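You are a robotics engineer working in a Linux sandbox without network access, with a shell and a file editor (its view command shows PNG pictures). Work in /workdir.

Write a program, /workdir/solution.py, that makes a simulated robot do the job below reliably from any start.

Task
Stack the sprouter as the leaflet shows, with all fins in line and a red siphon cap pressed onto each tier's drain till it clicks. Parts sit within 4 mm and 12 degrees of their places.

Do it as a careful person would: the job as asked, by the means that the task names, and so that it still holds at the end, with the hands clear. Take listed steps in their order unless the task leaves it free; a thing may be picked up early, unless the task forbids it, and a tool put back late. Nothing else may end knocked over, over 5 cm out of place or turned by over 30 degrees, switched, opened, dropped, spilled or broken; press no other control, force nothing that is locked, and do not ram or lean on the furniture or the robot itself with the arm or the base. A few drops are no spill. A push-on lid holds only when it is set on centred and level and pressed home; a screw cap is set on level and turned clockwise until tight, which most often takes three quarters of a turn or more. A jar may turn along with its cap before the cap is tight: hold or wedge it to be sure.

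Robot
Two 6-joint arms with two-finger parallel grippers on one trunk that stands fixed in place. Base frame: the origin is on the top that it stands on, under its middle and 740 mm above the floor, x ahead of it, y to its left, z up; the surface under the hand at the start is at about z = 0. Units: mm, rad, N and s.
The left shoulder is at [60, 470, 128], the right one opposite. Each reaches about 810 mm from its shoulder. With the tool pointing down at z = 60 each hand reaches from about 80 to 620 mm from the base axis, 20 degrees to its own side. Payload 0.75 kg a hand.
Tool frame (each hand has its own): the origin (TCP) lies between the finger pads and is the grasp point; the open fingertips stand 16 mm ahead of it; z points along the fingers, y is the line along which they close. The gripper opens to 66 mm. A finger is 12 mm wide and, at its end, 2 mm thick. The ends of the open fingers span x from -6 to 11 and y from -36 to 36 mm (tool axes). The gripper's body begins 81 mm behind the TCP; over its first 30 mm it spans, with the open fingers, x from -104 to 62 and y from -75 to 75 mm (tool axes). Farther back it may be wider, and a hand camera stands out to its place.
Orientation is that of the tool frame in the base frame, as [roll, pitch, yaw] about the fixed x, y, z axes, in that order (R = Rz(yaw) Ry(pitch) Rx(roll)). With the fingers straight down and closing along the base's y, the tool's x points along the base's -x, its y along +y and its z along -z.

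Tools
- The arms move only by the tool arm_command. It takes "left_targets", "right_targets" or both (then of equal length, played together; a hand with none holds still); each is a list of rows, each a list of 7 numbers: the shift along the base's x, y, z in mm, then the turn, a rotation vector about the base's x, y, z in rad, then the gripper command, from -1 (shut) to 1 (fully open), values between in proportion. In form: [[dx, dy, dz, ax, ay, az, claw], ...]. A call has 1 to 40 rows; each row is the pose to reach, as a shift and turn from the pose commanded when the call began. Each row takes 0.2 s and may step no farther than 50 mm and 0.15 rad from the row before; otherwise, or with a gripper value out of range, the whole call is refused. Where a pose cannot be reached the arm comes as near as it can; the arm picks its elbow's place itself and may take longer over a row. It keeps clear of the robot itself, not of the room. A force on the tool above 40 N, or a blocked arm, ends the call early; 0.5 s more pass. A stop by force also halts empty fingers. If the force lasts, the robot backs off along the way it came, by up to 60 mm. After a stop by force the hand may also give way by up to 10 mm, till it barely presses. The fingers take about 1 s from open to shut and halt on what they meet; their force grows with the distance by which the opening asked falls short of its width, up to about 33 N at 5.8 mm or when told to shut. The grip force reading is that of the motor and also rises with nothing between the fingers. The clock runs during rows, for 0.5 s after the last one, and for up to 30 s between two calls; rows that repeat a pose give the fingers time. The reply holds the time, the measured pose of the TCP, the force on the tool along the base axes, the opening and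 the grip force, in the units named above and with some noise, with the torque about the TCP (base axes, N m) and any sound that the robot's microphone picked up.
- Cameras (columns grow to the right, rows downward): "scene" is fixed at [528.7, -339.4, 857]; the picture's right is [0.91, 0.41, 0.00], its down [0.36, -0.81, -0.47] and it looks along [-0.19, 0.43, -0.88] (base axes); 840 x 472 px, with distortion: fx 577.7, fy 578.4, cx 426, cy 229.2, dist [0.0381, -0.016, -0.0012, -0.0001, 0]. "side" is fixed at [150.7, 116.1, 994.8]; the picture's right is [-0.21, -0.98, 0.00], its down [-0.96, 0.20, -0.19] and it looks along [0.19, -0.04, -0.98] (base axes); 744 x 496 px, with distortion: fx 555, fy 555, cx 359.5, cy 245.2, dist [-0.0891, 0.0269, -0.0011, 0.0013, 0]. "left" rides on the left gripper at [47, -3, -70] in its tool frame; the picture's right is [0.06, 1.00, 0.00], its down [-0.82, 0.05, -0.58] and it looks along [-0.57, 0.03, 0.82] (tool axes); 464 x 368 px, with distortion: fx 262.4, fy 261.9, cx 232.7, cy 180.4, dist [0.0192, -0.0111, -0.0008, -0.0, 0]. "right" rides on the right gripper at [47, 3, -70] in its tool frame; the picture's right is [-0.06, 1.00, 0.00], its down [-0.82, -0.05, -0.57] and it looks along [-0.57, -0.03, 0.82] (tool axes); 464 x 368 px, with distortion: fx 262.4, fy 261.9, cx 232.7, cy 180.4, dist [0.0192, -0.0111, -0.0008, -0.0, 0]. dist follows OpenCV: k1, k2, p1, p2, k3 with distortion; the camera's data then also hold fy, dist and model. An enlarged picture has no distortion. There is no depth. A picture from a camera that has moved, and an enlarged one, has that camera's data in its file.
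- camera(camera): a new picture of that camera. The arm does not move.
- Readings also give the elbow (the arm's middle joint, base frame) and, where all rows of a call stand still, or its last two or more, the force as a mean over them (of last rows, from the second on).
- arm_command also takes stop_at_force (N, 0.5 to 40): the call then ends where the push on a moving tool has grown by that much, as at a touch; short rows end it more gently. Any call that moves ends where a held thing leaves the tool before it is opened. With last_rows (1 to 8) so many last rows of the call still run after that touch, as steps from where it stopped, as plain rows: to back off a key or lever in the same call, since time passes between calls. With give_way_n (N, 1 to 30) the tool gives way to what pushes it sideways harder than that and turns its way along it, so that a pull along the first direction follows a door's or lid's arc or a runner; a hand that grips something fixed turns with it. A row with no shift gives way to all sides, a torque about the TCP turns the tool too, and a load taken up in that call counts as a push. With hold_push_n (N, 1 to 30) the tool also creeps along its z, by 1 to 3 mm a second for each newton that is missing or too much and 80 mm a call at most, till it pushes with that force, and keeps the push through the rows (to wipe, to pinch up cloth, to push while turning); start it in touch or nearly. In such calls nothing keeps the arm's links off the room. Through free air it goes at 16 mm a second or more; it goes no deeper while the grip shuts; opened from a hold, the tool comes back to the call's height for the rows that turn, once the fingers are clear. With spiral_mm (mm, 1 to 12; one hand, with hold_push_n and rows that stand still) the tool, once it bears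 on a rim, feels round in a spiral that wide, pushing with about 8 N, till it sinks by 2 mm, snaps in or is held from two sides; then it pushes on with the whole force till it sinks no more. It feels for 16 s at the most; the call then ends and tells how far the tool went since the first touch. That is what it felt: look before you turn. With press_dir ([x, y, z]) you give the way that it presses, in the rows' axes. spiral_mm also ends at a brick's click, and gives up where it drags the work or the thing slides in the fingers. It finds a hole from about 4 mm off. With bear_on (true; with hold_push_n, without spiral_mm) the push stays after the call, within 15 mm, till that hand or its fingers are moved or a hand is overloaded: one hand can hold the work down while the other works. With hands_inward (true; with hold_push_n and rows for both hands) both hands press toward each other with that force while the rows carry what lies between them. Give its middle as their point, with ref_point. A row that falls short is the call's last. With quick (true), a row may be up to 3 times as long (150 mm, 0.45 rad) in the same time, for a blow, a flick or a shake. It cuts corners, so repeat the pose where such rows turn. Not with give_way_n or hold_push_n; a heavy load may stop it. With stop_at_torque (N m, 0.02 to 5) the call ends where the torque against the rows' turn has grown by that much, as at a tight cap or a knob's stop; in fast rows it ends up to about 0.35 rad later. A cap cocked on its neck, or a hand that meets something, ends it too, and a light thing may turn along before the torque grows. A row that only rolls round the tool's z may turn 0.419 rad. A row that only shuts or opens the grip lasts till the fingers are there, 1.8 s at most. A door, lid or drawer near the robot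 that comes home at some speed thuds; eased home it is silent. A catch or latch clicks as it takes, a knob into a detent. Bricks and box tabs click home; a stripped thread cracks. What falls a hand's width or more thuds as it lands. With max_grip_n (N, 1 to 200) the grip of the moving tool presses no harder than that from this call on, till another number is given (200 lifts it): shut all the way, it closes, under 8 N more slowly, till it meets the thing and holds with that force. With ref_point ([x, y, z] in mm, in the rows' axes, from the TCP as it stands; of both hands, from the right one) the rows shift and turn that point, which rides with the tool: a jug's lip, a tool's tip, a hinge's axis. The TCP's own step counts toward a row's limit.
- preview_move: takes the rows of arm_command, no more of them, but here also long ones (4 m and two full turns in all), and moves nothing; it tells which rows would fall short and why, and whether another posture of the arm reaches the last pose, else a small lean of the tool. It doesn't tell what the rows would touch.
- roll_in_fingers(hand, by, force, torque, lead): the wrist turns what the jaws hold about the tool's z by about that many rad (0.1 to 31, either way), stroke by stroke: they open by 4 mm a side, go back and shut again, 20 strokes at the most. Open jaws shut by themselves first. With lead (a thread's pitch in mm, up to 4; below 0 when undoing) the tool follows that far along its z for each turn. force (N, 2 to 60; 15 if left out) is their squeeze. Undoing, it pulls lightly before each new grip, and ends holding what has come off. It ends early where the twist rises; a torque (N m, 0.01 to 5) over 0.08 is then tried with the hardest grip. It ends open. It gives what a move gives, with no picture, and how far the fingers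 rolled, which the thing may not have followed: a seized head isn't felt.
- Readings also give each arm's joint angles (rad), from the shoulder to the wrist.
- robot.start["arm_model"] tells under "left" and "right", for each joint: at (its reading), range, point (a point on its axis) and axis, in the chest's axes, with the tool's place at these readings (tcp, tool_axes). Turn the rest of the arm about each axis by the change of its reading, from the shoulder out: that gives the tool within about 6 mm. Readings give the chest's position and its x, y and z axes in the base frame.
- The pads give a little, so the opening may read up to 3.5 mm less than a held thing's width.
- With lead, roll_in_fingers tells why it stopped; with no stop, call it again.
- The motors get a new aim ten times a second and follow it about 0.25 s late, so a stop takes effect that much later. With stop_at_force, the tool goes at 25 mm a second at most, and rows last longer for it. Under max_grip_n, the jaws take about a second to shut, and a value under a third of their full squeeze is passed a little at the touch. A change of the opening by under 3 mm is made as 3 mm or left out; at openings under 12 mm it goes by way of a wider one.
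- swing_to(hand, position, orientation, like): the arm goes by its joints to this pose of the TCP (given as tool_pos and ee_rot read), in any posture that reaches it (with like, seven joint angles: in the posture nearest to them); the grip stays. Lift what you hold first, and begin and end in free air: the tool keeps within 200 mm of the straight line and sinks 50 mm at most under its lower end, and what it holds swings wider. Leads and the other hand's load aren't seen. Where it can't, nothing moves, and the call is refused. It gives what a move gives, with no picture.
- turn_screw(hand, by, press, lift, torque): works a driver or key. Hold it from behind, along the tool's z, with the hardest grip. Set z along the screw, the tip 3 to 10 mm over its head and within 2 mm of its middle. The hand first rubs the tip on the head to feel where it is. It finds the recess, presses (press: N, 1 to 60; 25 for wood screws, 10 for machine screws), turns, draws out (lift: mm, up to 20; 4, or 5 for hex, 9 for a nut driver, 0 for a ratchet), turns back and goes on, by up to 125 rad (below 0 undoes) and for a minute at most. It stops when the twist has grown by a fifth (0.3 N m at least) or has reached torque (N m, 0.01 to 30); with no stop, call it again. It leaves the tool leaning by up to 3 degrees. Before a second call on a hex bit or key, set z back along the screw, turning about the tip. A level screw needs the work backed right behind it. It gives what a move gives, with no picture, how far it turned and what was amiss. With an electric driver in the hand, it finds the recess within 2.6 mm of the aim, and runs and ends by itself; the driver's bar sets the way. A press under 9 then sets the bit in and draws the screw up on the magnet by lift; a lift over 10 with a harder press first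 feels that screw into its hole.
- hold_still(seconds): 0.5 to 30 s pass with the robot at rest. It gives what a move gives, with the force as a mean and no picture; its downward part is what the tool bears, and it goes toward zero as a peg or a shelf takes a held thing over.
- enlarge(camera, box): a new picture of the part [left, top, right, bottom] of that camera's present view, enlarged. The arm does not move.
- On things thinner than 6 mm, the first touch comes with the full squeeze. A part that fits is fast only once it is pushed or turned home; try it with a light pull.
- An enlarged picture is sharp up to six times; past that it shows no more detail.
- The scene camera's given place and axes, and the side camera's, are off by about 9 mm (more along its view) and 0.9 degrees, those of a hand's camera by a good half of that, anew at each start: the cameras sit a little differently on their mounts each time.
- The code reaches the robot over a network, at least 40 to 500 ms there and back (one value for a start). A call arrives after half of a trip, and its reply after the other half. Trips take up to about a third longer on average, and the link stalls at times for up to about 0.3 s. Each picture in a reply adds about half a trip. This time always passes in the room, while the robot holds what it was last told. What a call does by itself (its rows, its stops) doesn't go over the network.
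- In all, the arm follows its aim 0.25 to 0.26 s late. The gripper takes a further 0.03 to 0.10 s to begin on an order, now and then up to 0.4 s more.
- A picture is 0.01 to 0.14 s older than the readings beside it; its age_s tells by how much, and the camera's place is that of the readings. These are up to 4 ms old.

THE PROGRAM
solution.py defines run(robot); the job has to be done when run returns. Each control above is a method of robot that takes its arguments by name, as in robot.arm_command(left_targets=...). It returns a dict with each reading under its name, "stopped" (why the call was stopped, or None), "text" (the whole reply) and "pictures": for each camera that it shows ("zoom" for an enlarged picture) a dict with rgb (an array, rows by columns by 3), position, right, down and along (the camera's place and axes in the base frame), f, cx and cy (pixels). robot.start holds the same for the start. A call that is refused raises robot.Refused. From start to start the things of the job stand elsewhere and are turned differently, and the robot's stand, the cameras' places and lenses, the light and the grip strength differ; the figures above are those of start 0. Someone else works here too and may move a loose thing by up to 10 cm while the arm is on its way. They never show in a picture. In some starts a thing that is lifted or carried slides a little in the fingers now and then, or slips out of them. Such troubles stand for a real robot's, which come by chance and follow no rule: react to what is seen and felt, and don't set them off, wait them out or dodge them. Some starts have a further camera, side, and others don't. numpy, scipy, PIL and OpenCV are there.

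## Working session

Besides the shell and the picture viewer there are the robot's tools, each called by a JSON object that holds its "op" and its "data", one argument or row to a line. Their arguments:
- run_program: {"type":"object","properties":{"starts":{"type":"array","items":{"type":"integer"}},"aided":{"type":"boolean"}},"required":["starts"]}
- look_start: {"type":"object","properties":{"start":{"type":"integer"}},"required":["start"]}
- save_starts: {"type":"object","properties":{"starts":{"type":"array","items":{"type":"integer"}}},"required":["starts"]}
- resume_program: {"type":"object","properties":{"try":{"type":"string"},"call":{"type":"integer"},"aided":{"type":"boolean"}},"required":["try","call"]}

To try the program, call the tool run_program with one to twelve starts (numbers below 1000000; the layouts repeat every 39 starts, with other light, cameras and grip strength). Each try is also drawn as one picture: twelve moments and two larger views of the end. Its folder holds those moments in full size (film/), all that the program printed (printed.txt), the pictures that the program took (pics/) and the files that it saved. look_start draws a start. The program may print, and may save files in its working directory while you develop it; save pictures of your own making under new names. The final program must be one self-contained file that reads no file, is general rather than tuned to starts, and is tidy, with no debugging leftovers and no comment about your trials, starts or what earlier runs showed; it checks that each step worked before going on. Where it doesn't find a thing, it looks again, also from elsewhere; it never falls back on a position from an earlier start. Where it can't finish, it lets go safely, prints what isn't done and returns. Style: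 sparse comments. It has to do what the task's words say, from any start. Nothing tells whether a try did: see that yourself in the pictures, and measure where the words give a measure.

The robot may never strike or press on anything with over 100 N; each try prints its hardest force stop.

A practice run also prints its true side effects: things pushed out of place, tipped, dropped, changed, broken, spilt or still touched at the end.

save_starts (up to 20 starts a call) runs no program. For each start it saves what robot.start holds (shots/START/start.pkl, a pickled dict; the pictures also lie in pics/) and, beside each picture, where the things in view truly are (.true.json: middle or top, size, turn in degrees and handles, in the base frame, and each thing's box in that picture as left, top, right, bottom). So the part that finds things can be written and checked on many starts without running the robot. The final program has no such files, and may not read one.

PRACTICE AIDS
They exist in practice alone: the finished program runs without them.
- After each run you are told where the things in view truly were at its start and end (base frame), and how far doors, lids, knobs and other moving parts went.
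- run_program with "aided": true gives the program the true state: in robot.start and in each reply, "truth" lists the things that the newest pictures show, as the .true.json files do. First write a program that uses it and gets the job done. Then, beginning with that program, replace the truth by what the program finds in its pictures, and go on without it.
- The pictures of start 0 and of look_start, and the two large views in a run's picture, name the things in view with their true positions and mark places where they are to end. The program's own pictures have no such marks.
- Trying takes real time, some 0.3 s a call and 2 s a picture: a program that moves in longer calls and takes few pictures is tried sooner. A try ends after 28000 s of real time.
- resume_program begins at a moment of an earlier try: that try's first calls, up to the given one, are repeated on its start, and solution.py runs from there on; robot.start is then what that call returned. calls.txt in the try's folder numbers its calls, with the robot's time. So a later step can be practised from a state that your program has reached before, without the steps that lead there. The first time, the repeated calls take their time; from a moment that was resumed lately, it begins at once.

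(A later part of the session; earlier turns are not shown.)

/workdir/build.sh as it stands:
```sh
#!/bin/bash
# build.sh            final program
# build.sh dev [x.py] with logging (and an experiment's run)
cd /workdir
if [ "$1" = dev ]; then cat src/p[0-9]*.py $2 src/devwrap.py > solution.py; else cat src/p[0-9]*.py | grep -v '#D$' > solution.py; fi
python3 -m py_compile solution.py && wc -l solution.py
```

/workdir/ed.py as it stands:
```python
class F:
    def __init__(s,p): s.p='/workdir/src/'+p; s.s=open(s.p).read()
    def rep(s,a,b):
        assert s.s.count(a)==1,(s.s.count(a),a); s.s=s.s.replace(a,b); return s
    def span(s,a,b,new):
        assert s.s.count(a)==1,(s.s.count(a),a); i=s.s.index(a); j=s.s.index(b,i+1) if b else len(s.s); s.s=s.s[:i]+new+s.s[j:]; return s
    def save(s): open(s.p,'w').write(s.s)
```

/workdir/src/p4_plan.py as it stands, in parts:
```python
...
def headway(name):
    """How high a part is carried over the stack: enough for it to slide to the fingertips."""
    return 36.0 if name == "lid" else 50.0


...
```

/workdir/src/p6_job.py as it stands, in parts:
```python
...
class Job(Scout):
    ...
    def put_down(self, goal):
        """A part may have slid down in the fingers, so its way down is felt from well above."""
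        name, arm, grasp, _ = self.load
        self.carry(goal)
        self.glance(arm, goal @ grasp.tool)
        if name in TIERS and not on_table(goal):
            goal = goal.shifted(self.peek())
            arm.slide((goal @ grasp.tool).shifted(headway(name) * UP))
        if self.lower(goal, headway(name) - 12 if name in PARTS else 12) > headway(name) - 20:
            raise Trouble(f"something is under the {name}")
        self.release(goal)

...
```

{"op": "run_program", "data": {
  "starts": [210,211,212,213,214,215,216,217,218,219,220,221],
  "aided": true
}}

```text
start 210: the program ran to its end; ended at 1050 s after 714 calls; force stops 0; side effects: none; picture: runs/030_start210/film.png
truly, at the start (base frame, mm): drip dish middle [302.0, 56.0, 20.0], turned 84.0 degrees; wheat tier middle [309.0, -148.0, 21.0], turned 8.0 degrees; lentil tier middle [472.0, 263.0, 21.0], turned 0.0 degrees; radish tier middle [212.0, 300.0, 21.0], turned 1.0 degrees; sprouter lid middle [482.0, 6.0, 17.0], turned -82.0 degrees; siphon cap middle [532.0, -103.0, 9.0], turned -19.0 degrees; siphon cap middle [469.0, -185.0, 9.0], turned 131.0 degrees; siphon cap middle [433.0, 372.0, 9.0], turned -113.0 degrees; pineapple cube middle [319.0, -305.0, 25.0], turned -89.0 degrees; carrot stub middle [382.0, -304.0, 19.0], turned -89.0 degrees; apple wedge middle [253.0, -302.0, 18.0], turned -68.0 degrees; cucumber round middle [445.0, -302.0, 24.0], turned -69.0 degrees; kale floret middle [510.0, -302.0, 23.0], turned -85.0 degrees; pineapple cube middle [318.0, -376.0, 25.0], turned -66.0 degrees; carrot stub middle [381.0, -375.0, 19.0], turned -111.0 degrees; shallow foil pan middle [382.0, -375.0, 11.0], turned -90.0 degrees
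truly, at the end (base frame, mm): drip dish middle [302.0, 57.0, 20.0], turned 84.0 degrees; wheat tier middle [303.0, 56.0, 54.0], turned 82.0 degrees; lentil tier middle [297.0, 61.0, 89.0], turned -157.0 degrees; radish tier middle [296.0, 54.0, 124.0], turned -37.0 degrees; sprouter lid middle [291.0, 58.0, 155.0], turned -98.0 degrees; pineapple cube middle [316.0, -445.0, 25.0], turned -105.0 degrees; apple wedge middle [256.0, -447.0, 18.0], turned -109.0 degrees; pineapple cube middle [318.0, -376.0, 25.0], turned -66.0 degrees; apple wedge middle [253.0, -376.0, 18.0], turned -108.0 degrees; carrot stub middle [382.0, -445.0, 19.0], turned -70.0 degrees; carrot stub middle [381.0, -375.0, 19.0], turned -111.0 degrees; pineapple cube middle [319.0, -305.0, 25.0], turned -89.0 degrees; apple wedge middle [253.0, -302.0, 18.0], turned -68.0 degrees; shallow foil pan middle [382.0, -375.0, 11.0], turned -90.0 degrees; cucumber round middle [445.0, -447.0, 24.0], turned -70.0 degrees; shot cap middle [258.0, 645.0, 8.0], turned 90.0 degrees
The green tier's cap clicked home.
Trying again: the cap 2 has moved.
The yellow tier's cap clicked home.
The teal tier's cap clicked home.
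The sprouter is stacked.
calls 714

start 211: the program ran to its end; ended at 899 s after 705 calls; force stops 0; side effects: none; picture: runs/030_start211/film.png
truly, at the start (base frame, mm): drip dish middle [282.0, 109.0, 20.0], turned -73.0 degrees; wheat tier middle [252.0, -88.0, 21.0], turned 81.0 degrees; lentil tier middle [475.0, 194.0, 21.0], turned -40.0 degrees; radish tier middle [251.0, 307.0, 21.0], turned -7.0 degrees; sprouter lid middle [475.0, 0.0, 17.0], turned -82.0 degrees; siphon cap middle [569.0, -144.0, 9.0], turned -153.0 degrees; siphon cap middle [447.0, -137.0, 9.0], turned -124.0 degrees; siphon cap middle [450.0, 401.0, 9.0], turned -77.0 degrees; pineapple cube middle [319.0, -255.0, 25.0], turned -89.0 degrees; carrot stub middle [381.0, -254.0, 19.0], turned -89.0 degrees; apple wedge middle [253.0, -252.0, 18.0], turned -68.0 degrees; cucumber round middle [445.0, -252.0, 24.0], turned -69.0 degrees; pineapple cube middle [318.0, -326.0, 25.0], turned -66.0 degrees; carrot stub middle [381.0, -325.0, 19.0], turned -111.0 degrees; kale floret middle [510.0, -253.0, 23.0], turned -85.0 degrees; shallow foil pan middle [382.0, -325.0, 11.0], turned -90.0 degrees
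truly, at the end (base frame, mm): drip dish middle [282.0, 108.0, 20.0], turned -73.0 degrees; wheat tier middle [283.0, 108.0, 54.0], turned -74.0 degrees; lentil tier middle [290.0, 107.0, 89.0], turned 46.0 degrees; radish tier middle [287.0, 114.0, 124.0], turned 166.0 degrees; sprouter lid middle [293.0, 113.0, 155.0], turned -74.0 degrees; siphon cap middle [286.0, 83.0, 123.0], turned 38.0 degrees; apple wedge middle [255.0, -397.0, 18.0], turned -109.0 degrees; pineapple cube middle [316.0, -395.0, 25.0], turned -105.0 degrees; apple wedge middle [253.0, -326.0, 18.0], turned -108.0 degrees; pineapple cube middle [318.0, -326.0, 25.0], turned -66.0 degrees; carrot stub middle [382.0, -395.0, 19.0], turned -70.0 degrees; week box middle [324.0, -650.0, 30.0], turned -90.0 degrees; carrot stub middle [381.0, -325.0, 19.0], turned -111.0 degrees; cucumber round middle [445.0, -397.0, 24.0], turned -70.0 degrees; shallow foil pan middle [382.0, -325.0, 11.0], turned -90.0 degrees; apple wedge middle [253.0, -252.0, 18.0], turned -68.0 degrees
The green tier's cap clicked home.
The yellow tier's cap clicked home.
The teal tier's cap clicked home.
The sprouter is stacked.
calls 705

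start 212: the program ran to its end; ended at 1120 s after 847 calls; force stops 0; side effects: none; picture: runs/030_start212/film.png
truly, at the start (base frame, mm): drip dish middle [254.0, 52.0, 20.0], turned -85.0 degrees; wheat tier middle [296.0, -146.0, 21.0], turned -73.0 degrees; lentil tier middle [443.0, 146.0, 21.0], turned -30.0 degrees; radish tier middle [196.0, 232.0, 21.0], turned 154.0 degrees; sprouter lid middle [480.0, -62.0, 17.0], turned -80.0 degrees; siphon cap middle [422.0, -188.0, 9.0], turned -118.0 degrees; siphon cap middle [559.0, -204.0, 9.0], turned -59.0 degrees; siphon cap middle [440.0, 323.0, 9.0], turned -94.0 degrees; pineapple cube middle [319.0, -305.0, 25.0], turned -89.0 degrees; carrot stub middle [381.0, -304.0, 19.0], turned -89.0 degrees; apple wedge middle [253.0, -302.0, 18.0], turned -68.0 degrees; cucumber round middle [445.0, -302.0, 24.0], turned -69.0 degrees; pineapple cube middle [318.0, -376.0, 25.0], turned -66.0 degrees; kale floret middle [510.0, -303.0, 23.0], turned -85.0 degrees; carrot stub middle [381.0, -375.0, 19.0], turned -111.0 degrees; apple wedge middle [253.0, -376.0, 18.0], turned -108.0 degrees
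truly, at the end (base frame, mm): drip dish middle [255.0, 52.0, 20.0], turned -85.0 degrees; wheat tier middle [255.0, 52.0, 54.0], turned -85.0 degrees; lentil tier middle [261.0, 51.0, 89.0], turned 34.0 degrees; radish tier middle [259.0, 56.0, 124.0], turned 157.0 degrees; sprouter lid middle [265.0, 54.0, 155.0], turned -39.0 degrees; siphon cap middle [253.0, 25.0, 123.0], turned -77.0 degrees; apple wedge middle [255.0, -447.0, 18.0], turned -109.0 degrees; pineapple cube middle [316.0, -445.0, 25.0], turned -105.0 degrees; apple wedge middle [253.0, -376.0, 18.0], turned -108.0 degrees; pineapple cube middle [318.0, -376.0, 25.0], turned -66.0 degrees; carrot stub middle [382.0, -445.0, 19.0], turned -70.0 degrees; carrot stub middle [381.0, -375.0, 19.0], turned -111.0 degrees; apple wedge middle [253.0, -302.0, 18.0], turned -68.0 degrees; pineapple cube middle [319.0, -305.0, 25.0], turned -89.0 degrees; shot cap middle [258.0, 645.0, 8.0], turned 90.0 degrees; shallow foil pan middle [382.0, -375.0, 11.0], turned -90.0 degrees
The green tier's cap clicked home.
The yellow tier's cap clicked home.
The teal tier's cap clicked home.
Trying again: something is under the lid.
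The sprouter is stacked.
calls 847

start 213: the program ran to its end; ended at 996 s after 793 calls; force stops 0; side effects: none; picture: runs/030_start213/film.png
truly, at the start (base frame, mm): drip dish middle [280.0, 179.0, 20.0], turned -89.0 degrees; wheat tier middle [182.0, -13.0, 21.0], turned -82.0 degrees; lentil tier middle [472.0, 260.0, 21.0], turned -44.0 degrees; radish tier middle [227.0, 400.0, 21.0], turned -87.0 degrees; sprouter lid middle [397.0, -29.0, 17.0], turned -119.0 degrees; siphon cap middle [534.0, -66.0, 9.0], turned -33.0 degrees; siphon cap middle [585.0, -104.0, 9.0], turned 149.0 degrees; siphon cap middle [549.0, 427.0, 9.0], turned -119.0 degrees; carrot stub middle [382.0, -345.0, 19.0], turned -70.0 degrees; cucumber round middle [445.0, -347.0, 24.0], turned -70.0 degrees; pineapple cube middle [316.0, -345.0, 25.0], turned -105.0 degrees; week box middle [324.0, -600.0, 30.0], turned -90.0 degrees; kale floret middle [510.0, -348.0, 23.0], turned -108.0 degrees; apple wedge middle [255.0, -347.0, 18.0], turned -109.0 degrees; carrot stub middle [381.0, -275.0, 19.0], turned -111.0 degrees; cucumber round middle [446.0, -274.0, 24.0], turned -103.0 degrees
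truly, at the end (base frame, mm): drip dish middle [279.0, 179.0, 20.0], turned -88.0 degrees; wheat tier middle [278.0, 178.0, 54.0], turned -87.0 degrees; lentil tier middle [284.0, 175.0, 89.0], turned 31.0 degrees; radish tier middle [285.0, 182.0, 124.0], turned 149.0 degrees; sprouter lid middle [291.0, 179.0, 155.0], turned -133.0 degrees; siphon cap middle [275.0, 152.0, 123.0], turned 22.0 degrees; apple wedge middle [255.0, -347.0, 18.0], turned -109.0 degrees; week box middle [324.0, -600.0, 30.0], turned -90.0 degrees; pineapple cube middle [316.0, -345.0, 25.0], turned -105.0 degrees; carrot stub middle [382.0, -345.0, 19.0], turned -70.0 degrees; apple wedge middle [253.0, -276.0, 18.0], turned -108.0 degrees; pineapple cube middle [318.0, -276.0, 25.0], turned -66.0 degrees; cucumber round middle [445.0, -347.0, 24.0], turned -70.0 degrees; carrot stub middle [381.0, -275.0, 19.0], turned -111.0 degrees; shallow foil pan middle [382.0, -275.0, 11.0], turned -90.0 degrees; apple wedge middle [253.0, -202.0, 18.0], turned -68.0 degrees
The green tier's cap clicked home.
The yellow tier's cap clicked home.
The teal tier's cap clicked home.
The sprouter is stacked.
calls 793

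start 214: the program ran to its end; ended at 979 s after 782 calls; force stops 0; side effects: none; picture: runs/030_start214/film.png
truly, at the start (base frame, mm): drip dish middle [264.0, 110.0, 20.0], turned -101.0 degrees; wheat tier middle [260.0, -93.0, 21.0], turned -74.0 degrees; lentil tier middle [468.0, 268.0, 21.0], turned -43.0 degrees; radish tier middle [216.0, 277.0, 21.0], turned 5.0 degrees; sprouter lid middle [449.0, -15.0, 17.0], turned -93.0 degrees; siphon cap middle [485.0, -159.0, 9.0], turned -179.0 degrees; siphon cap middle [398.0, -133.0, 9.0], turned -62.0 degrees; siphon cap middle [424.0, 441.0, 9.0], turned -123.0 degrees; pineapple cube middle [319.0, -255.0, 25.0], turned -89.0 degrees; carrot stub middle [381.0, -254.0, 19.0], turned -89.0 degrees; cucumber round middle [445.0, -252.0, 24.0], turned -69.0 degrees; apple wedge middle [253.0, -252.0, 18.0], turned -68.0 degrees; kale floret middle [510.0, -253.0, 23.0], turned -85.0 degrees; carrot stub middle [381.0, -325.0, 19.0], turned -111.0 degrees; pineapple cube middle [318.0, -326.0, 25.0], turned -66.0 degrees; shallow foil pan middle [382.0, -325.0, 11.0], turned -90.0 degrees
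truly, at the end (base frame, mm): drip dish middle [263.0, 111.0, 20.0], turned -101.0 degrees; wheat tier middle [263.0, 111.0, 54.0], turned -102.0 degrees; lentil tier middle [268.0, 107.0, 89.0], turned 19.0 degrees; radish tier middle [268.0, 115.0, 124.0], turned 139.0 degrees; sprouter lid middle [273.0, 110.0, 155.0], turned -102.0 degrees; apple wedge middle [255.0, -397.0, 18.0], turned -109.0 degrees; pineapple cube middle [316.0, -395.0, 25.0], turned -105.0 degrees; apple wedge middle [253.0, -326.0, 18.0], turned -108.0 degrees; pineapple cube middle [318.0, -326.0, 25.0], turned -66.0 degrees; carrot stub middle [382.0, -395.0, 19.0], turned -70.0 degrees; week box middle [324.0, -650.0, 30.0], turned -90.0 degrees; carrot stub middle [381.0, -325.0, 19.0], turned -111.0 degrees; cucumber round middle [445.0, -397.0, 24.0], turned -70.0 degrees; shallow foil pan middle [382.0, -325.0, 11.0], turned -90.0 degrees; apple wedge middle [253.0, -252.0, 18.0], turned -68.0 degrees; pineapple cube middle [319.0, -255.0, 25.0], turned -89.0 degrees
The green tier's cap clicked home.
The yellow tier's cap clicked home.
The teal tier's cap clicked home.
The sprouter is stacked.
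calls 782

start 215: the program ran to its end; ended at 1394 s after 838 calls; force stops 0; side effects: none; picture: runs/030_start215/film.png
truly, at the start (base frame, mm): drip dish middle [240.0, 110.0, 20.0], turned -84.0 degrees; wheat tier middle [210.0, -75.0, 21.0], turned 170.0 degrees; lentil tier middle [475.0, 194.0, 21.0], turned -40.0 degrees; radish tier middle [277.0, 346.0, 21.0], turned -163.0 degrees; sprouter lid middle [481.0, -18.0, 17.0], turned -102.0 degrees; siphon cap middle [371.0, -40.0, 9.0], turned -71.0 degrees; siphon cap middle [584.0, -139.0, 9.0], turned 81.0 degrees; siphon cap middle [451.0, 415.0, 9.0], turned -107.0 degrees; pineapple cube middle [319.0, -255.0, 25.0], turned -89.0 degrees; carrot stub middle [382.0, -254.0, 19.0], turned -89.0 degrees; apple wedge middle [253.0, -252.0, 18.0], turned -68.0 degrees; cucumber round middle [445.0, -252.0, 24.0], turned -69.0 degrees; kale floret middle [510.0, -252.0, 23.0], turned -85.0 degrees; pineapple cube middle [318.0, -326.0, 25.0], turned -66.0 degrees; carrot stub middle [381.0, -325.0, 19.0], turned -111.0 degrees; shallow foil pan middle [382.0, -325.0, 11.0], turned -90.0 degrees
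truly, at the end (base frame, mm): drip dish middle [240.0, 110.0, 20.0], turned -84.0 degrees; wheat tier middle [240.0, 111.0, 54.0], turned -86.0 degrees; lentil tier middle [246.0, 109.0, 89.0], turned 36.0 degrees; radish tier middle [245.0, 114.0, 124.0], turned 155.0 degrees; sprouter lid middle [251.0, 110.0, 155.0], turned -129.0 degrees; siphon cap middle [238.0, 83.0, 123.0], turned -76.0 degrees; apple wedge middle [256.0, -397.0, 18.0], turned -109.0 degrees; pineapple cube middle [316.0, -395.0, 25.0], turned -105.0 degrees; apple wedge middle [253.0, -326.0, 18.0], turned -108.0 degrees; pineapple cube middle [318.0, -326.0, 25.0], turned -66.0 degrees; carrot stub middle [382.0, -395.0, 19.0], turned -70.0 degrees; week box middle [324.0, -650.0, 30.0], turned -90.0 degrees; carrot stub middle [381.0, -325.0, 19.0], turned -111.0 degrees; cucumber round middle [445.0, -397.0, 24.0], turned -70.0 degrees; shallow foil pan middle [382.0, -325.0, 11.0], turned -90.0 degrees; shot cap middle [258.0, 695.0, 8.0], turned 90.0 degrees
The green tier's cap clicked home.
The yellow tier's cap clicked home.
The teal tier's cap clicked home.
The sprouter is stacked.
calls 838

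start 216: the program ran to its end; ended at 979 s after 785 calls; force stops 0; side effects: none; picture: runs/030_start216/film.png
truly, at the start (base frame, mm): drip dish middle [271.0, 48.0, 20.0], turned -89.0 degrees; wheat tier middle [236.0, -140.0, 21.0], turned -142.0 degrees; lentil tier middle [475.0, 144.0, 21.0], turned -40.0 degrees; radish tier middle [161.0, 248.0, 21.0], turned -74.0 degrees; sprouter lid middle [483.0, -72.0, 17.0], turned -83.0 degrees; siphon cap middle [361.0, -103.0, 9.0], turned -135.0 degrees; siphon cap middle [502.0, -212.0, 9.0], turned 45.0 degrees; siphon cap middle [472.0, 276.0, 9.0], turned 48.0 degrees; pineapple cube middle [319.0, -305.0, 25.0], turned -89.0 degrees; carrot stub middle [382.0, -304.0, 19.0], turned -89.0 degrees; apple wedge middle [253.0, -302.0, 18.0], turned -68.0 degrees; cucumber round middle [445.0, -302.0, 24.0], turned -69.0 degrees; kale floret middle [510.0, -302.0, 23.0], turned -85.0 degrees; pineapple cube middle [318.0, -376.0, 25.0], turned -66.0 degrees; carrot stub middle [381.0, -375.0, 19.0], turned -111.0 degrees; apple wedge middle [253.0, -376.0, 18.0], turned -108.0 degrees
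truly, at the end (base frame, mm): drip dish middle [271.0, 48.0, 20.0], turned -89.0 degrees; wheat tier middle [270.0, 49.0, 54.0], turned -88.0 degrees; lentil tier middle [276.0, 46.0, 89.0], turned 32.0 degrees; radish tier middle [275.0, 51.0, 124.0], turned 152.0 degrees; sprouter lid middle [282.0, 48.0, 155.0], turned -43.0 degrees; apple wedge middle [256.0, -447.0, 18.0], turned -109.0 degrees; pineapple cube middle [316.0, -445.0, 25.0], turned -105.0 degrees; apple wedge middle [253.0, -376.0, 18.0], turned -108.0 degrees; pineapple cube middle [318.0, -376.0, 25.0], turned -66.0 degrees; carrot stub middle [382.0, -445.0, 19.0], turned -70.0 degrees; carrot stub middle [381.0, -375.0, 19.0], turned -111.0 degrees; apple wedge middle [253.0, -302.0, 18.0], turned -68.0 degrees; pineapple cube middle [319.0, -305.0, 25.0], turned -89.0 degrees; shot cap middle [258.0, 645.0, 8.0], turned 90.0 degrees; shallow foil pan middle [382.0, -375.0, 11.0], turned -90.0 degrees; shot cap middle [190.0, 645.0, 8.0], turned 90.0 degrees
The green tier's cap clicked home.
The yellow tier's cap clicked home.
The teal tier's cap clicked home.
The sprouter is stacked.
calls 785

start 217: the program ran to its end; ended at 1023 s after 760 calls; force stops 0; side effects: none; picture: runs/030_start217/film.png
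truly, at the start (base frame, mm): drip dish middle [289.0, 139.0, 20.0], turned -86.0 degrees; wheat tier middle [213.0, -82.0, 21.0], turned -113.0 degrees; lentil tier middle [475.0, 194.0, 21.0], turned -40.0 degrees; radish tier middle [223.0, 320.0, 21.0], turned 62.0 degrees; sprouter lid middle [452.0, 7.0, 17.0], turned -88.0 degrees; siphon cap middle [554.0, -159.0, 9.0], turned 8.0 degrees; siphon cap middle [367.0, -118.0, 9.0], turned 175.0 degrees; siphon cap middle [556.0, 379.0, 9.0], turned -100.0 degrees; pineapple cube middle [319.0, -255.0, 25.0], turned -89.0 degrees; carrot stub middle [381.0, -254.0, 19.0], turned -89.0 degrees; cucumber round middle [445.0, -252.0, 24.0], turned -69.0 degrees; apple wedge middle [253.0, -252.0, 18.0], turned -68.0 degrees; kale floret middle [510.0, -253.0, 23.0], turned -85.0 degrees; pineapple cube middle [318.0, -326.0, 25.0], turned -66.0 degrees; carrot stub middle [381.0, -325.0, 19.0], turned -111.0 degrees; shallow foil pan middle [382.0, -325.0, 11.0], turned -90.0 degrees
truly, at the end (base frame, mm): drip dish middle [289.0, 139.0, 20.0], turned -86.0 degrees; wheat tier middle [289.0, 140.0, 54.0], turned -86.0 degrees; lentil tier middle [294.0, 137.0, 89.0], turned 33.0 degrees; radish tier middle [294.0, 143.0, 124.0], turned 153.0 degrees; sprouter lid middle [299.0, 140.0, 155.0], turned -87.0 degrees; siphon cap middle [286.0, 113.0, 123.0], turned -12.0 degrees; apple wedge middle [255.0, -397.0, 18.0], turned -109.0 degrees; pineapple cube middle [316.0, -395.0, 25.0], turned -105.0 degrees; apple wedge middle [253.0, -326.0, 18.0], turned -108.0 degrees; pineapple cube middle [318.0, -326.0, 25.0], turned -66.0 degrees; carrot stub middle [382.0, -395.0, 19.0], turned -70.0 degrees;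 week box middle [324.0, -650.0, 30.0], turned -90.0 degrees; carrot stub middle [381.0, -325.0, 19.0], turned -111.0 degrees; cucumber round middle [445.0, -397.0, 24.0], turned -70.0 degrees; shallow foil pan middle [382.0, -325.0, 11.0], turned -90.0 degrees; apple wedge middle [253.0, -252.0, 18.0], turned -68.0 degrees
The green tier's cap clicked home.
The yellow tier's cap clicked home.
The teal tier's cap clicked home.
The sprouter is stacked.
calls 760

start 218: the program ran to its end; ended at 1265 s after 752 calls; force stops 0; side effects: none; picture: runs/030_start218/film.png
truly, at the start (base frame, mm): drip dish middle [274.0, 106.0, 20.0], turned -97.0 degrees; wheat tier middle [244.0, -79.0, 21.0], turned -157.0 degrees; lentil tier middle [449.0, 371.0, 21.0], turned 117.0 degrees; radish tier middle [239.0, 325.0, 21.0], turned -177.0 degrees; sprouter lid middle [439.0, 3.0, 17.0], turned -90.0 degrees; siphon cap middle [351.0, 235.0, 9.0], turned 175.0 degrees; siphon cap middle [406.0, 124.0, 9.0], turned 83.0 degrees; siphon cap middle [154.0, 197.0, 9.0], turned 47.0 degrees; pineapple cube middle [319.0, -255.0, 25.0], turned -89.0 degrees; apple wedge middle [253.0, -252.0, 18.0], turned -68.0 degrees; carrot stub middle [382.0, -254.0, 19.0], turned -89.0 degrees; cucumber round middle [445.0, -252.0, 24.0], turned -69.0 degrees; pineapple cube middle [318.0, -326.0, 25.0], turned -66.0 degrees; apple wedge middle [253.0, -326.0, 18.0], turned -108.0 degrees; kale floret middle [510.0, -252.0, 23.0], turned -85.0 degrees; carrot stub middle [381.0, -325.0, 19.0], turned -111.0 degrees
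truly, at the end (base frame, mm): drip dish middle [274.0, 106.0, 20.0], turned -97.0 degrees; wheat tier middle [275.0, 107.0, 54.0], turned -98.0 degrees; lentil tier middle [280.0, 102.0, 89.0], turned 21.0 degrees; radish tier middle [281.0, 108.0, 124.0], turned 142.0 degrees; sprouter lid middle [286.0, 103.0, 155.0], turned -98.0 degrees; siphon cap middle [267.0, 80.0, 123.0], turned 4.0 degrees; apple wedge middle [256.0, -397.0, 18.0], turned -109.0 degrees; pineapple cube middle [316.0, -395.0, 25.0], turned -105.0 degrees; apple wedge middle [253.0, -326.0, 18.0], turned -108.0 degrees; pineapple cube middle [318.0, -326.0, 25.0], turned -66.0 degrees; carrot stub middle [382.0, -395.0, 19.0], turned -70.0 degrees; week box middle [324.0, -650.0, 30.0], turned -90.0 degrees; carrot stub middle [381.0, -325.0, 19.0], turned -111.0 degrees; cucumber round middle [445.0, -397.0, 24.0], turned -70.0 degrees; shallow foil pan middle [382.0, -325.0, 11.0], turned -90.0 degrees; pineapple cube middle [319.0, -255.0, 25.0], turned -89.0 degrees
The green tier's cap clicked home.
The yellow tier's cap clicked home.
The teal tier's cap clicked home.
The sprouter is stacked.
calls 752

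start 219: the program ran to its end; ended at 1024 s after 764 calls; force stops 0; side effects: none; picture: runs/030_start219/film.png
truly, at the start (base frame, mm): drip dish middle [276.0, 99.0, 20.0], turned -54.0 degrees; wheat tier middle [250.0, -96.0, 21.0], turned -177.0 degrees; lentil tier middle [475.0, 194.0, 21.0], turned -40.0 degrees; radish tier middle [255.0, 348.0, 21.0], turned 163.0 degrees; sprouter lid middle [479.0, -20.0, 17.0], turned -84.0 degrees; siphon cap middle [378.0, -54.0, 9.0], turned -26.0 degrees; siphon cap middle [480.0, -141.0, 9.0], turned 133.0 degrees; siphon cap middle [315.0, 229.0, 9.0], turned 66.0 degrees; pineapple cube middle [319.0, -255.0, 25.0], turned -89.0 degrees; carrot stub middle [381.0, -254.0, 19.0], turned -89.0 degrees; apple wedge middle [253.0, -252.0, 18.0], turned -68.0 degrees; cucumber round middle [445.0, -252.0, 24.0], turned -69.0 degrees; pineapple cube middle [318.0, -326.0, 25.0], turned -66.0 degrees; carrot stub middle [381.0, -325.0, 19.0], turned -111.0 degrees; apple wedge middle [253.0, -326.0, 18.0], turned -108.0 degrees; shallow foil pan middle [382.0, -325.0, 11.0], turned -90.0 degrees
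truly, at the end (base frame, mm): drip dish middle [275.0, 101.0, 20.0], turned -54.0 degrees; wheat tier middle [275.0, 101.0, 54.0], turned -54.0 degrees; lentil tier middle [281.0, 103.0, 89.0], turned 66.0 degrees; radish tier middle [278.0, 107.0, 124.0], turned -174.0 degrees; sprouter lid middle [283.0, 107.0, 155.0], turned -99.0 degrees; apple wedge middle [255.0, -397.0, 18.0], turned -109.0 degrees; pineapple cube middle [316.0, -395.0, 25.0], turned -105.0 degrees; apple wedge middle [253.0, -326.0, 18.0], turned -108.0 degrees; pineapple cube middle [318.0, -326.0, 25.0], turned -66.0 degrees; carrot stub middle [382.0, -395.0, 19.0], turned -70.0 degrees; week box middle [324.0, -650.0, 30.0], turned -90.0 degrees; carrot stub middle [381.0, -325.0, 19.0], turned -111.0 degrees; cucumber round middle [445.0, -397.0, 24.0], turned -70.0 degrees; shallow foil pan middle [382.0, -325.0, 11.0], turned -90.0 degrees; apple wedge middle [253.0, -252.0, 18.0], turned -68.0 degrees; pineapple cube middle [319.0, -255.0, 25.0], turned -89.0 degrees
The green tier's cap clicked home.
The yellow tier's cap clicked home.
The teal tier's cap clicked home.
The sprouter is stacked.
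calls 764

start 220: the program ran to its end; ended at 947 s after 744 calls; force stops 0; side effects: none; picture: runs/030_start220/film.png
truly, at the start (base frame, mm): drip dish middle [294.0, 95.0, 20.0], turned -86.0 degrees; wheat tier middle [249.0, -93.0, 21.0], turned -76.0 degrees; lentil tier middle [475.0, 194.0, 21.0], turned -40.0 degrees; radish tier middle [308.0, 325.0, 21.0], turned 140.0 degrees; sprouter lid middle [470.0, -15.0, 17.0], turned -104.0 degrees; siphon cap middle [550.0, -172.0, 9.0], turned 140.0 degrees; siphon cap middle [480.0, -156.0, 9.0], turned -68.0 degrees; siphon cap middle [454.0, 349.0, 9.0], turned 125.0 degrees; pineapple cube middle [319.0, -255.0, 25.0], turned -89.0 degrees; carrot stub middle [382.0, -254.0, 19.0], turned -89.0 degrees; apple wedge middle [253.0, -252.0, 18.0], turned -68.0 degrees; cucumber round middle [445.0, -252.0, 24.0], turned -69.0 degrees; kale floret middle [510.0, -252.0, 23.0], turned -85.0 degrees; pineapple cube middle [318.0, -326.0, 25.0], turned -66.0 degrees; carrot stub middle [381.0, -325.0, 19.0], turned -111.0 degrees; shallow foil pan middle [382.0, -325.0, 11.0], turned -90.0 degrees
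truly, at the end (base frame, mm): drip dish middle [295.0, 95.0, 20.0], turned -86.0 degrees; wheat tier middle [296.0, 96.0, 54.0], turned -87.0 degrees; lentil tier middle [303.0, 93.0, 89.0], turned 33.0 degrees; radish tier middle [302.0, 99.0, 124.0], turned 153.0 degrees; sprouter lid middle [307.0, 96.0, 155.0], turned -132.0 degrees; apple wedge middle [256.0, -397.0, 18.0], turned -109.0 degrees; pineapple cube middle [316.0, -395.0, 25.0], turned -105.0 degrees; apple wedge middle [253.0, -326.0, 18.0], turned -108.0 degrees; pineapple cube middle [318.0, -326.0, 25.0], turned -66.0 degrees; carrot stub middle [382.0, -395.0, 19.0], turned -70.0 degrees; week box middle [324.0, -650.0, 30.0], turned -90.0 degrees; carrot stub middle [381.0, -325.0, 19.0], turned -111.0 degrees; cucumber round middle [445.0, -397.0, 24.0], turned -70.0 degrees; shallow foil pan middle [382.0, -325.0, 11.0], turned -90.0 degrees; pineapple cube middle [319.0, -255.0, 25.0], turned -89.0 degrees; apple wedge middle [253.0, -252.0, 18.0], turned -68.0 degrees
The green tier's cap clicked home.
The yellow tier's cap clicked home.
The teal tier's cap clicked home.
The sprouter is stacked.
calls 744

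start 221: the program ran to its end; ended at 1104 s after 770 calls; force stops 0; side effects: none; picture: runs/030_start221/film.png
truly, at the start (base frame, mm): drip dish middle [257.0, 84.0, 20.0], turned -96.0 degrees; wheat tier middle [274.0, -93.0, 21.0], turned -167.0 degrees; lentil tier middle [475.0, 194.0, 21.0], turned -40.0 degrees; radish tier middle [162.0, 257.0, 21.0], turned -17.0 degrees; sprouter lid middle [466.0, 11.0, 17.0], turned -85.0 degrees; siphon cap middle [516.0, -89.0, 9.0], turned 76.0 degrees; siphon cap middle [515.0, -170.0, 9.0], turned -107.0 degrees; siphon cap middle [434.0, 334.0, 9.0], turned -106.0 degrees; pineapple cube middle [319.0, -255.0, 25.0], turned -89.0 degrees; carrot stub middle [382.0, -254.0, 19.0], turned -89.0 degrees; apple wedge middle [253.0, -252.0, 18.0], turned -68.0 degrees; cucumber round middle [445.0, -252.0, 24.0], turned -69.0 degrees; pineapple cube middle [318.0, -326.0, 25.0], turned -66.0 degrees; carrot stub middle [381.0, -325.0, 19.0], turned -111.0 degrees; kale floret middle [510.0, -252.0, 23.0], turned -85.0 degrees; apple wedge middle [253.0, -326.0, 18.0], turned -108.0 degrees
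truly, at the end (base frame, mm): drip dish middle [256.0, 85.0, 20.0], turned -96.0 degrees; wheat tier middle [255.0, 84.0, 54.0], turned -94.0 degrees; lentil tier middle [261.0, 79.0, 89.0], turned 27.0 degrees; radish tier middle [261.0, 86.0, 124.0], turned 146.0 degrees; sprouter lid middle [266.0, 84.0, 155.0], turned -95.0 degrees; siphon cap middle [249.0, 57.0, 123.0], turned -75.0 degrees; apple wedge middle [256.0, -397.0, 18.0], turned -109.0 degrees; pineapple cube middle [316.0, -395.0, 25.0], turned -105.0 degrees; apple wedge middle [253.0, -326.0, 18.0], turned -108.0 degrees; pineapple cube middle [318.0, -326.0, 25.0], turned -66.0 degrees; carrot stub middle [382.0, -395.0, 19.0], turned -70.0 degrees; week box middle [324.0, -650.0, 30.0], turned -90.0 degrees; carrot stub middle [381.0, -325.0, 19.0], turned -111.0 degrees; cucumber round middle [445.0, -397.0, 24.0], turned -70.0 degrees; shallow foil pan middle [382.0, -325.0, 11.0], turned -90.0 degrees; pineapple cube middle [319.0, -255.0, 25.0], turned -89.0 degrees
The green tier's cap clicked home.
The yellow tier's cap clicked home.
The teal tier's cap clicked home.
The sprouter is stacked.
calls 770
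```

```bash
cd /workdir; python3 sm.py 030 | cut -c1-170; grep -B9 -A14 "something is under the lid" runs/030_start212/notes.txt | cut -c1-170
```

```text
030_start210 g(1.2,z0,-2°) y(0.3,z0,-1°) t(0.3,z0,-1°) l(0.2,z0,-2°) F29@425 snap 18,30,26 picks 12
      [322] Trying again: the cap 2 has moved.
      [330] spot moved cap 2 [395.4 278.7   9. ]
030_start211 g(1.1,z0,-1°) y(2.0,z0,-1°) t(1.4,z0,-1°) l(1.8,z0,-1°) F26@630 snap 18,14,34 picks 13
030_start212 g(0.0,z0,0°) y(1.7,z0,-1°) t(1.1,z0,2°) l(1.4,z0,1°) F29@472 snap 18,26,30 picks 14
      [744] lowered lid 16.34 [-1.2 -1.  16.7 -0.   0.  -0.3]
      [744] Trying again: something is under the lid.
      [762] lowered lid 16.17 [-0.1 -0.4 16.3  0.  -0.2 -0.2]
      [781] lowered lid 15.85 [-0.5 -0.1 17.  -0.2  0.1 -0.1]
030_start213 g(1.3,z0,1°) y(1.1,z0,-1°) t(0.9,z0,-3°) l(1.1,z0,0°) F29@470 snap 14,26,26 picks 14
      [321] no rim yellow [ 293.9  160.3   64.1 -178.5   16.1] 0.33
      [492] no rim yellow [ 298.4  180.6   63.7 -178.1    3.1] 0.33
030_start214 g(0.2,z0,-1°) y(0.4,z0,0°) t(2.0,z0,-0°) l(1.4,z0,-1°) F27@244 snap 30,18,18 picks 14
030_start215 g(0.6,z0,-2°) y(1.7,z0,0°) t(0.1,z0,-1°) l(1.2,z0,0°) F27@463 snap 30,34,26 picks 15
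      [732] pushing -0.69 [ 0.3 -0.3 -0.7  0.2 -0.   0. ]
030_start216 g(1.6,z0,1°) y(1.3,z0,1°) t(1.3,z0,1°) l(0.2,z0,1°) F28@421 snap 26,34,14 picks 15
030_start217 g(1.0,z0,0°) y(0.9,z0,-1°) t(0.3,z0,-1°) l(1.0,z0,-1°) F23@442 snap 14,22,22 picks 14
030_start218 g(1.3,z0,-1°) y(1.2,z0,-2°) t(1.4,z0,-1°) l(2.0,z0,-1°) F25@240 snap 26,26,14 picks 14
030_start219 g(0.0,z0,0°) y(1.5,z0,-0°) t(0.6,z0,0°) l(1.0,z0,0°) F30@238 snap 30,14,26 picks 14
030_start220 g(1.3,z0,-1°) y(2.6,z0,-1°) t(1.8,z0,-1°) l(1.1,z0,-1°) F23@636 snap 26,22,26 picks 14
030_start221 g(1.1,z0,2°) y(1.9,z0,3°) t(1.6,z0,2°) l(1.0,z0,1°) F21@567 snap 18,18,22 picks 14
[704]    spy teal [259.3  53.7 103. ] true [260.0, 56.0, 124.0] 157.0 tilt 0 [103.0, 145.0] gap 66.0
[708] inspect lid [474.3 -61.6  -0.6   9.5   0.2] 0.89 1
[711] inspect teal [ 260.2   54.3  103.1 -172.8    0.3] 0.72 0.93
[711] plan lid right 2.89 [471.1 -61.5  32.8 174.5 152. ] [260.3  54.3 138.   50.8   0. ]
[718] confirm lid [ 0.2 -0.2 -1. ] 0.93
[721] gripped lid 22.6 [-0.6 -0.3 -1.2 -0.  -0.  -0. ]
[724]    spy lid [473.5 -61.7  66.4] true [479.0, -61.0, 75.0] -82.0 tilt 1 [57.0, 93.0] gap 22.4
[727]    spy lid [264.3  55.9 174.2] true [269.0, 56.0, 182.0] -41.0 tilt 1 [163.0, 200.0] gap 22.4
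[744] lowered lid 16.34 [-1.2 -1.  16.7 -0.   0.  -0.3]
[744] Trying again: something is under the lid.
[748]    spy lid [259.6  53.  174.7] true [265.0, 54.0, 176.0] -44.0 tilt 0 [159.0, 193.0] gap 22.3
[751]    spy lid [470.1 -61.3  74.7] true [476.0, -61.0, 76.0] -84.0 tilt 1 [58.0, 95.0] gap 22.3
[762] lowered lid 16.17 [-0.1 -0.4 16.3  0.  -0.2 -0.2]
[766]    spy lid [475.3 -60.9  68.8] true [481.0, -61.0, 71.0] -85.0 tilt 0 [54.0, 88.0] gap 22.3
[769]    spy lid [474.9 -60.9  71. ] true [480.0, -61.0, 73.0] -85.0 tilt 0 [56.0, 90.0] gap 22.3
[781] lowered lid 15.85 [-0.5 -0.1 17.  -0.2  0.1 -0.1]
[791] inspect lid [473.7 -61.4  -0.5   5.1   0.2] 0.89 1
[794] inspect teal [ 259.5   54.2  102.8 -172.9    0.2] 0.71 0.93
[794] plan lid right 2.91 [ 471.6  -63.9   32.8 -129.9  152. ] [259.6  54.1 138.   50.8   0. ]
[800] confirm lid [ 0.3  0.3 -1.3] 0.86
[806] gripped lid 22.6 [ 1.4  0.5  0.3  0.1 -0.4 -0.1]
[809]    spy lid [475.9 -60.9  65.3] true [482.0, -60.0, 84.0] -85.0 tilt 0 [67.0, 101.0] gap 22.6
[813]    spy lid [262.4  56.1 178.3] true [268.0, 57.0, 196.0] -39.0 tilt 1 [178.0, 215.0] gap 22.6
[826] lowered lid -0.03 [-0.1 -0.2 -0.   0.1  0.1 -0.1]
```

```bash
cd /workdir && python3 - <<'E'
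from ed import F
F('p6_job.py').rep("else 12) > headway(name) - 20:","else 12) > headway(name) - 15:").save()
E
./build.sh dev
```

```text
1953 solution.py
```

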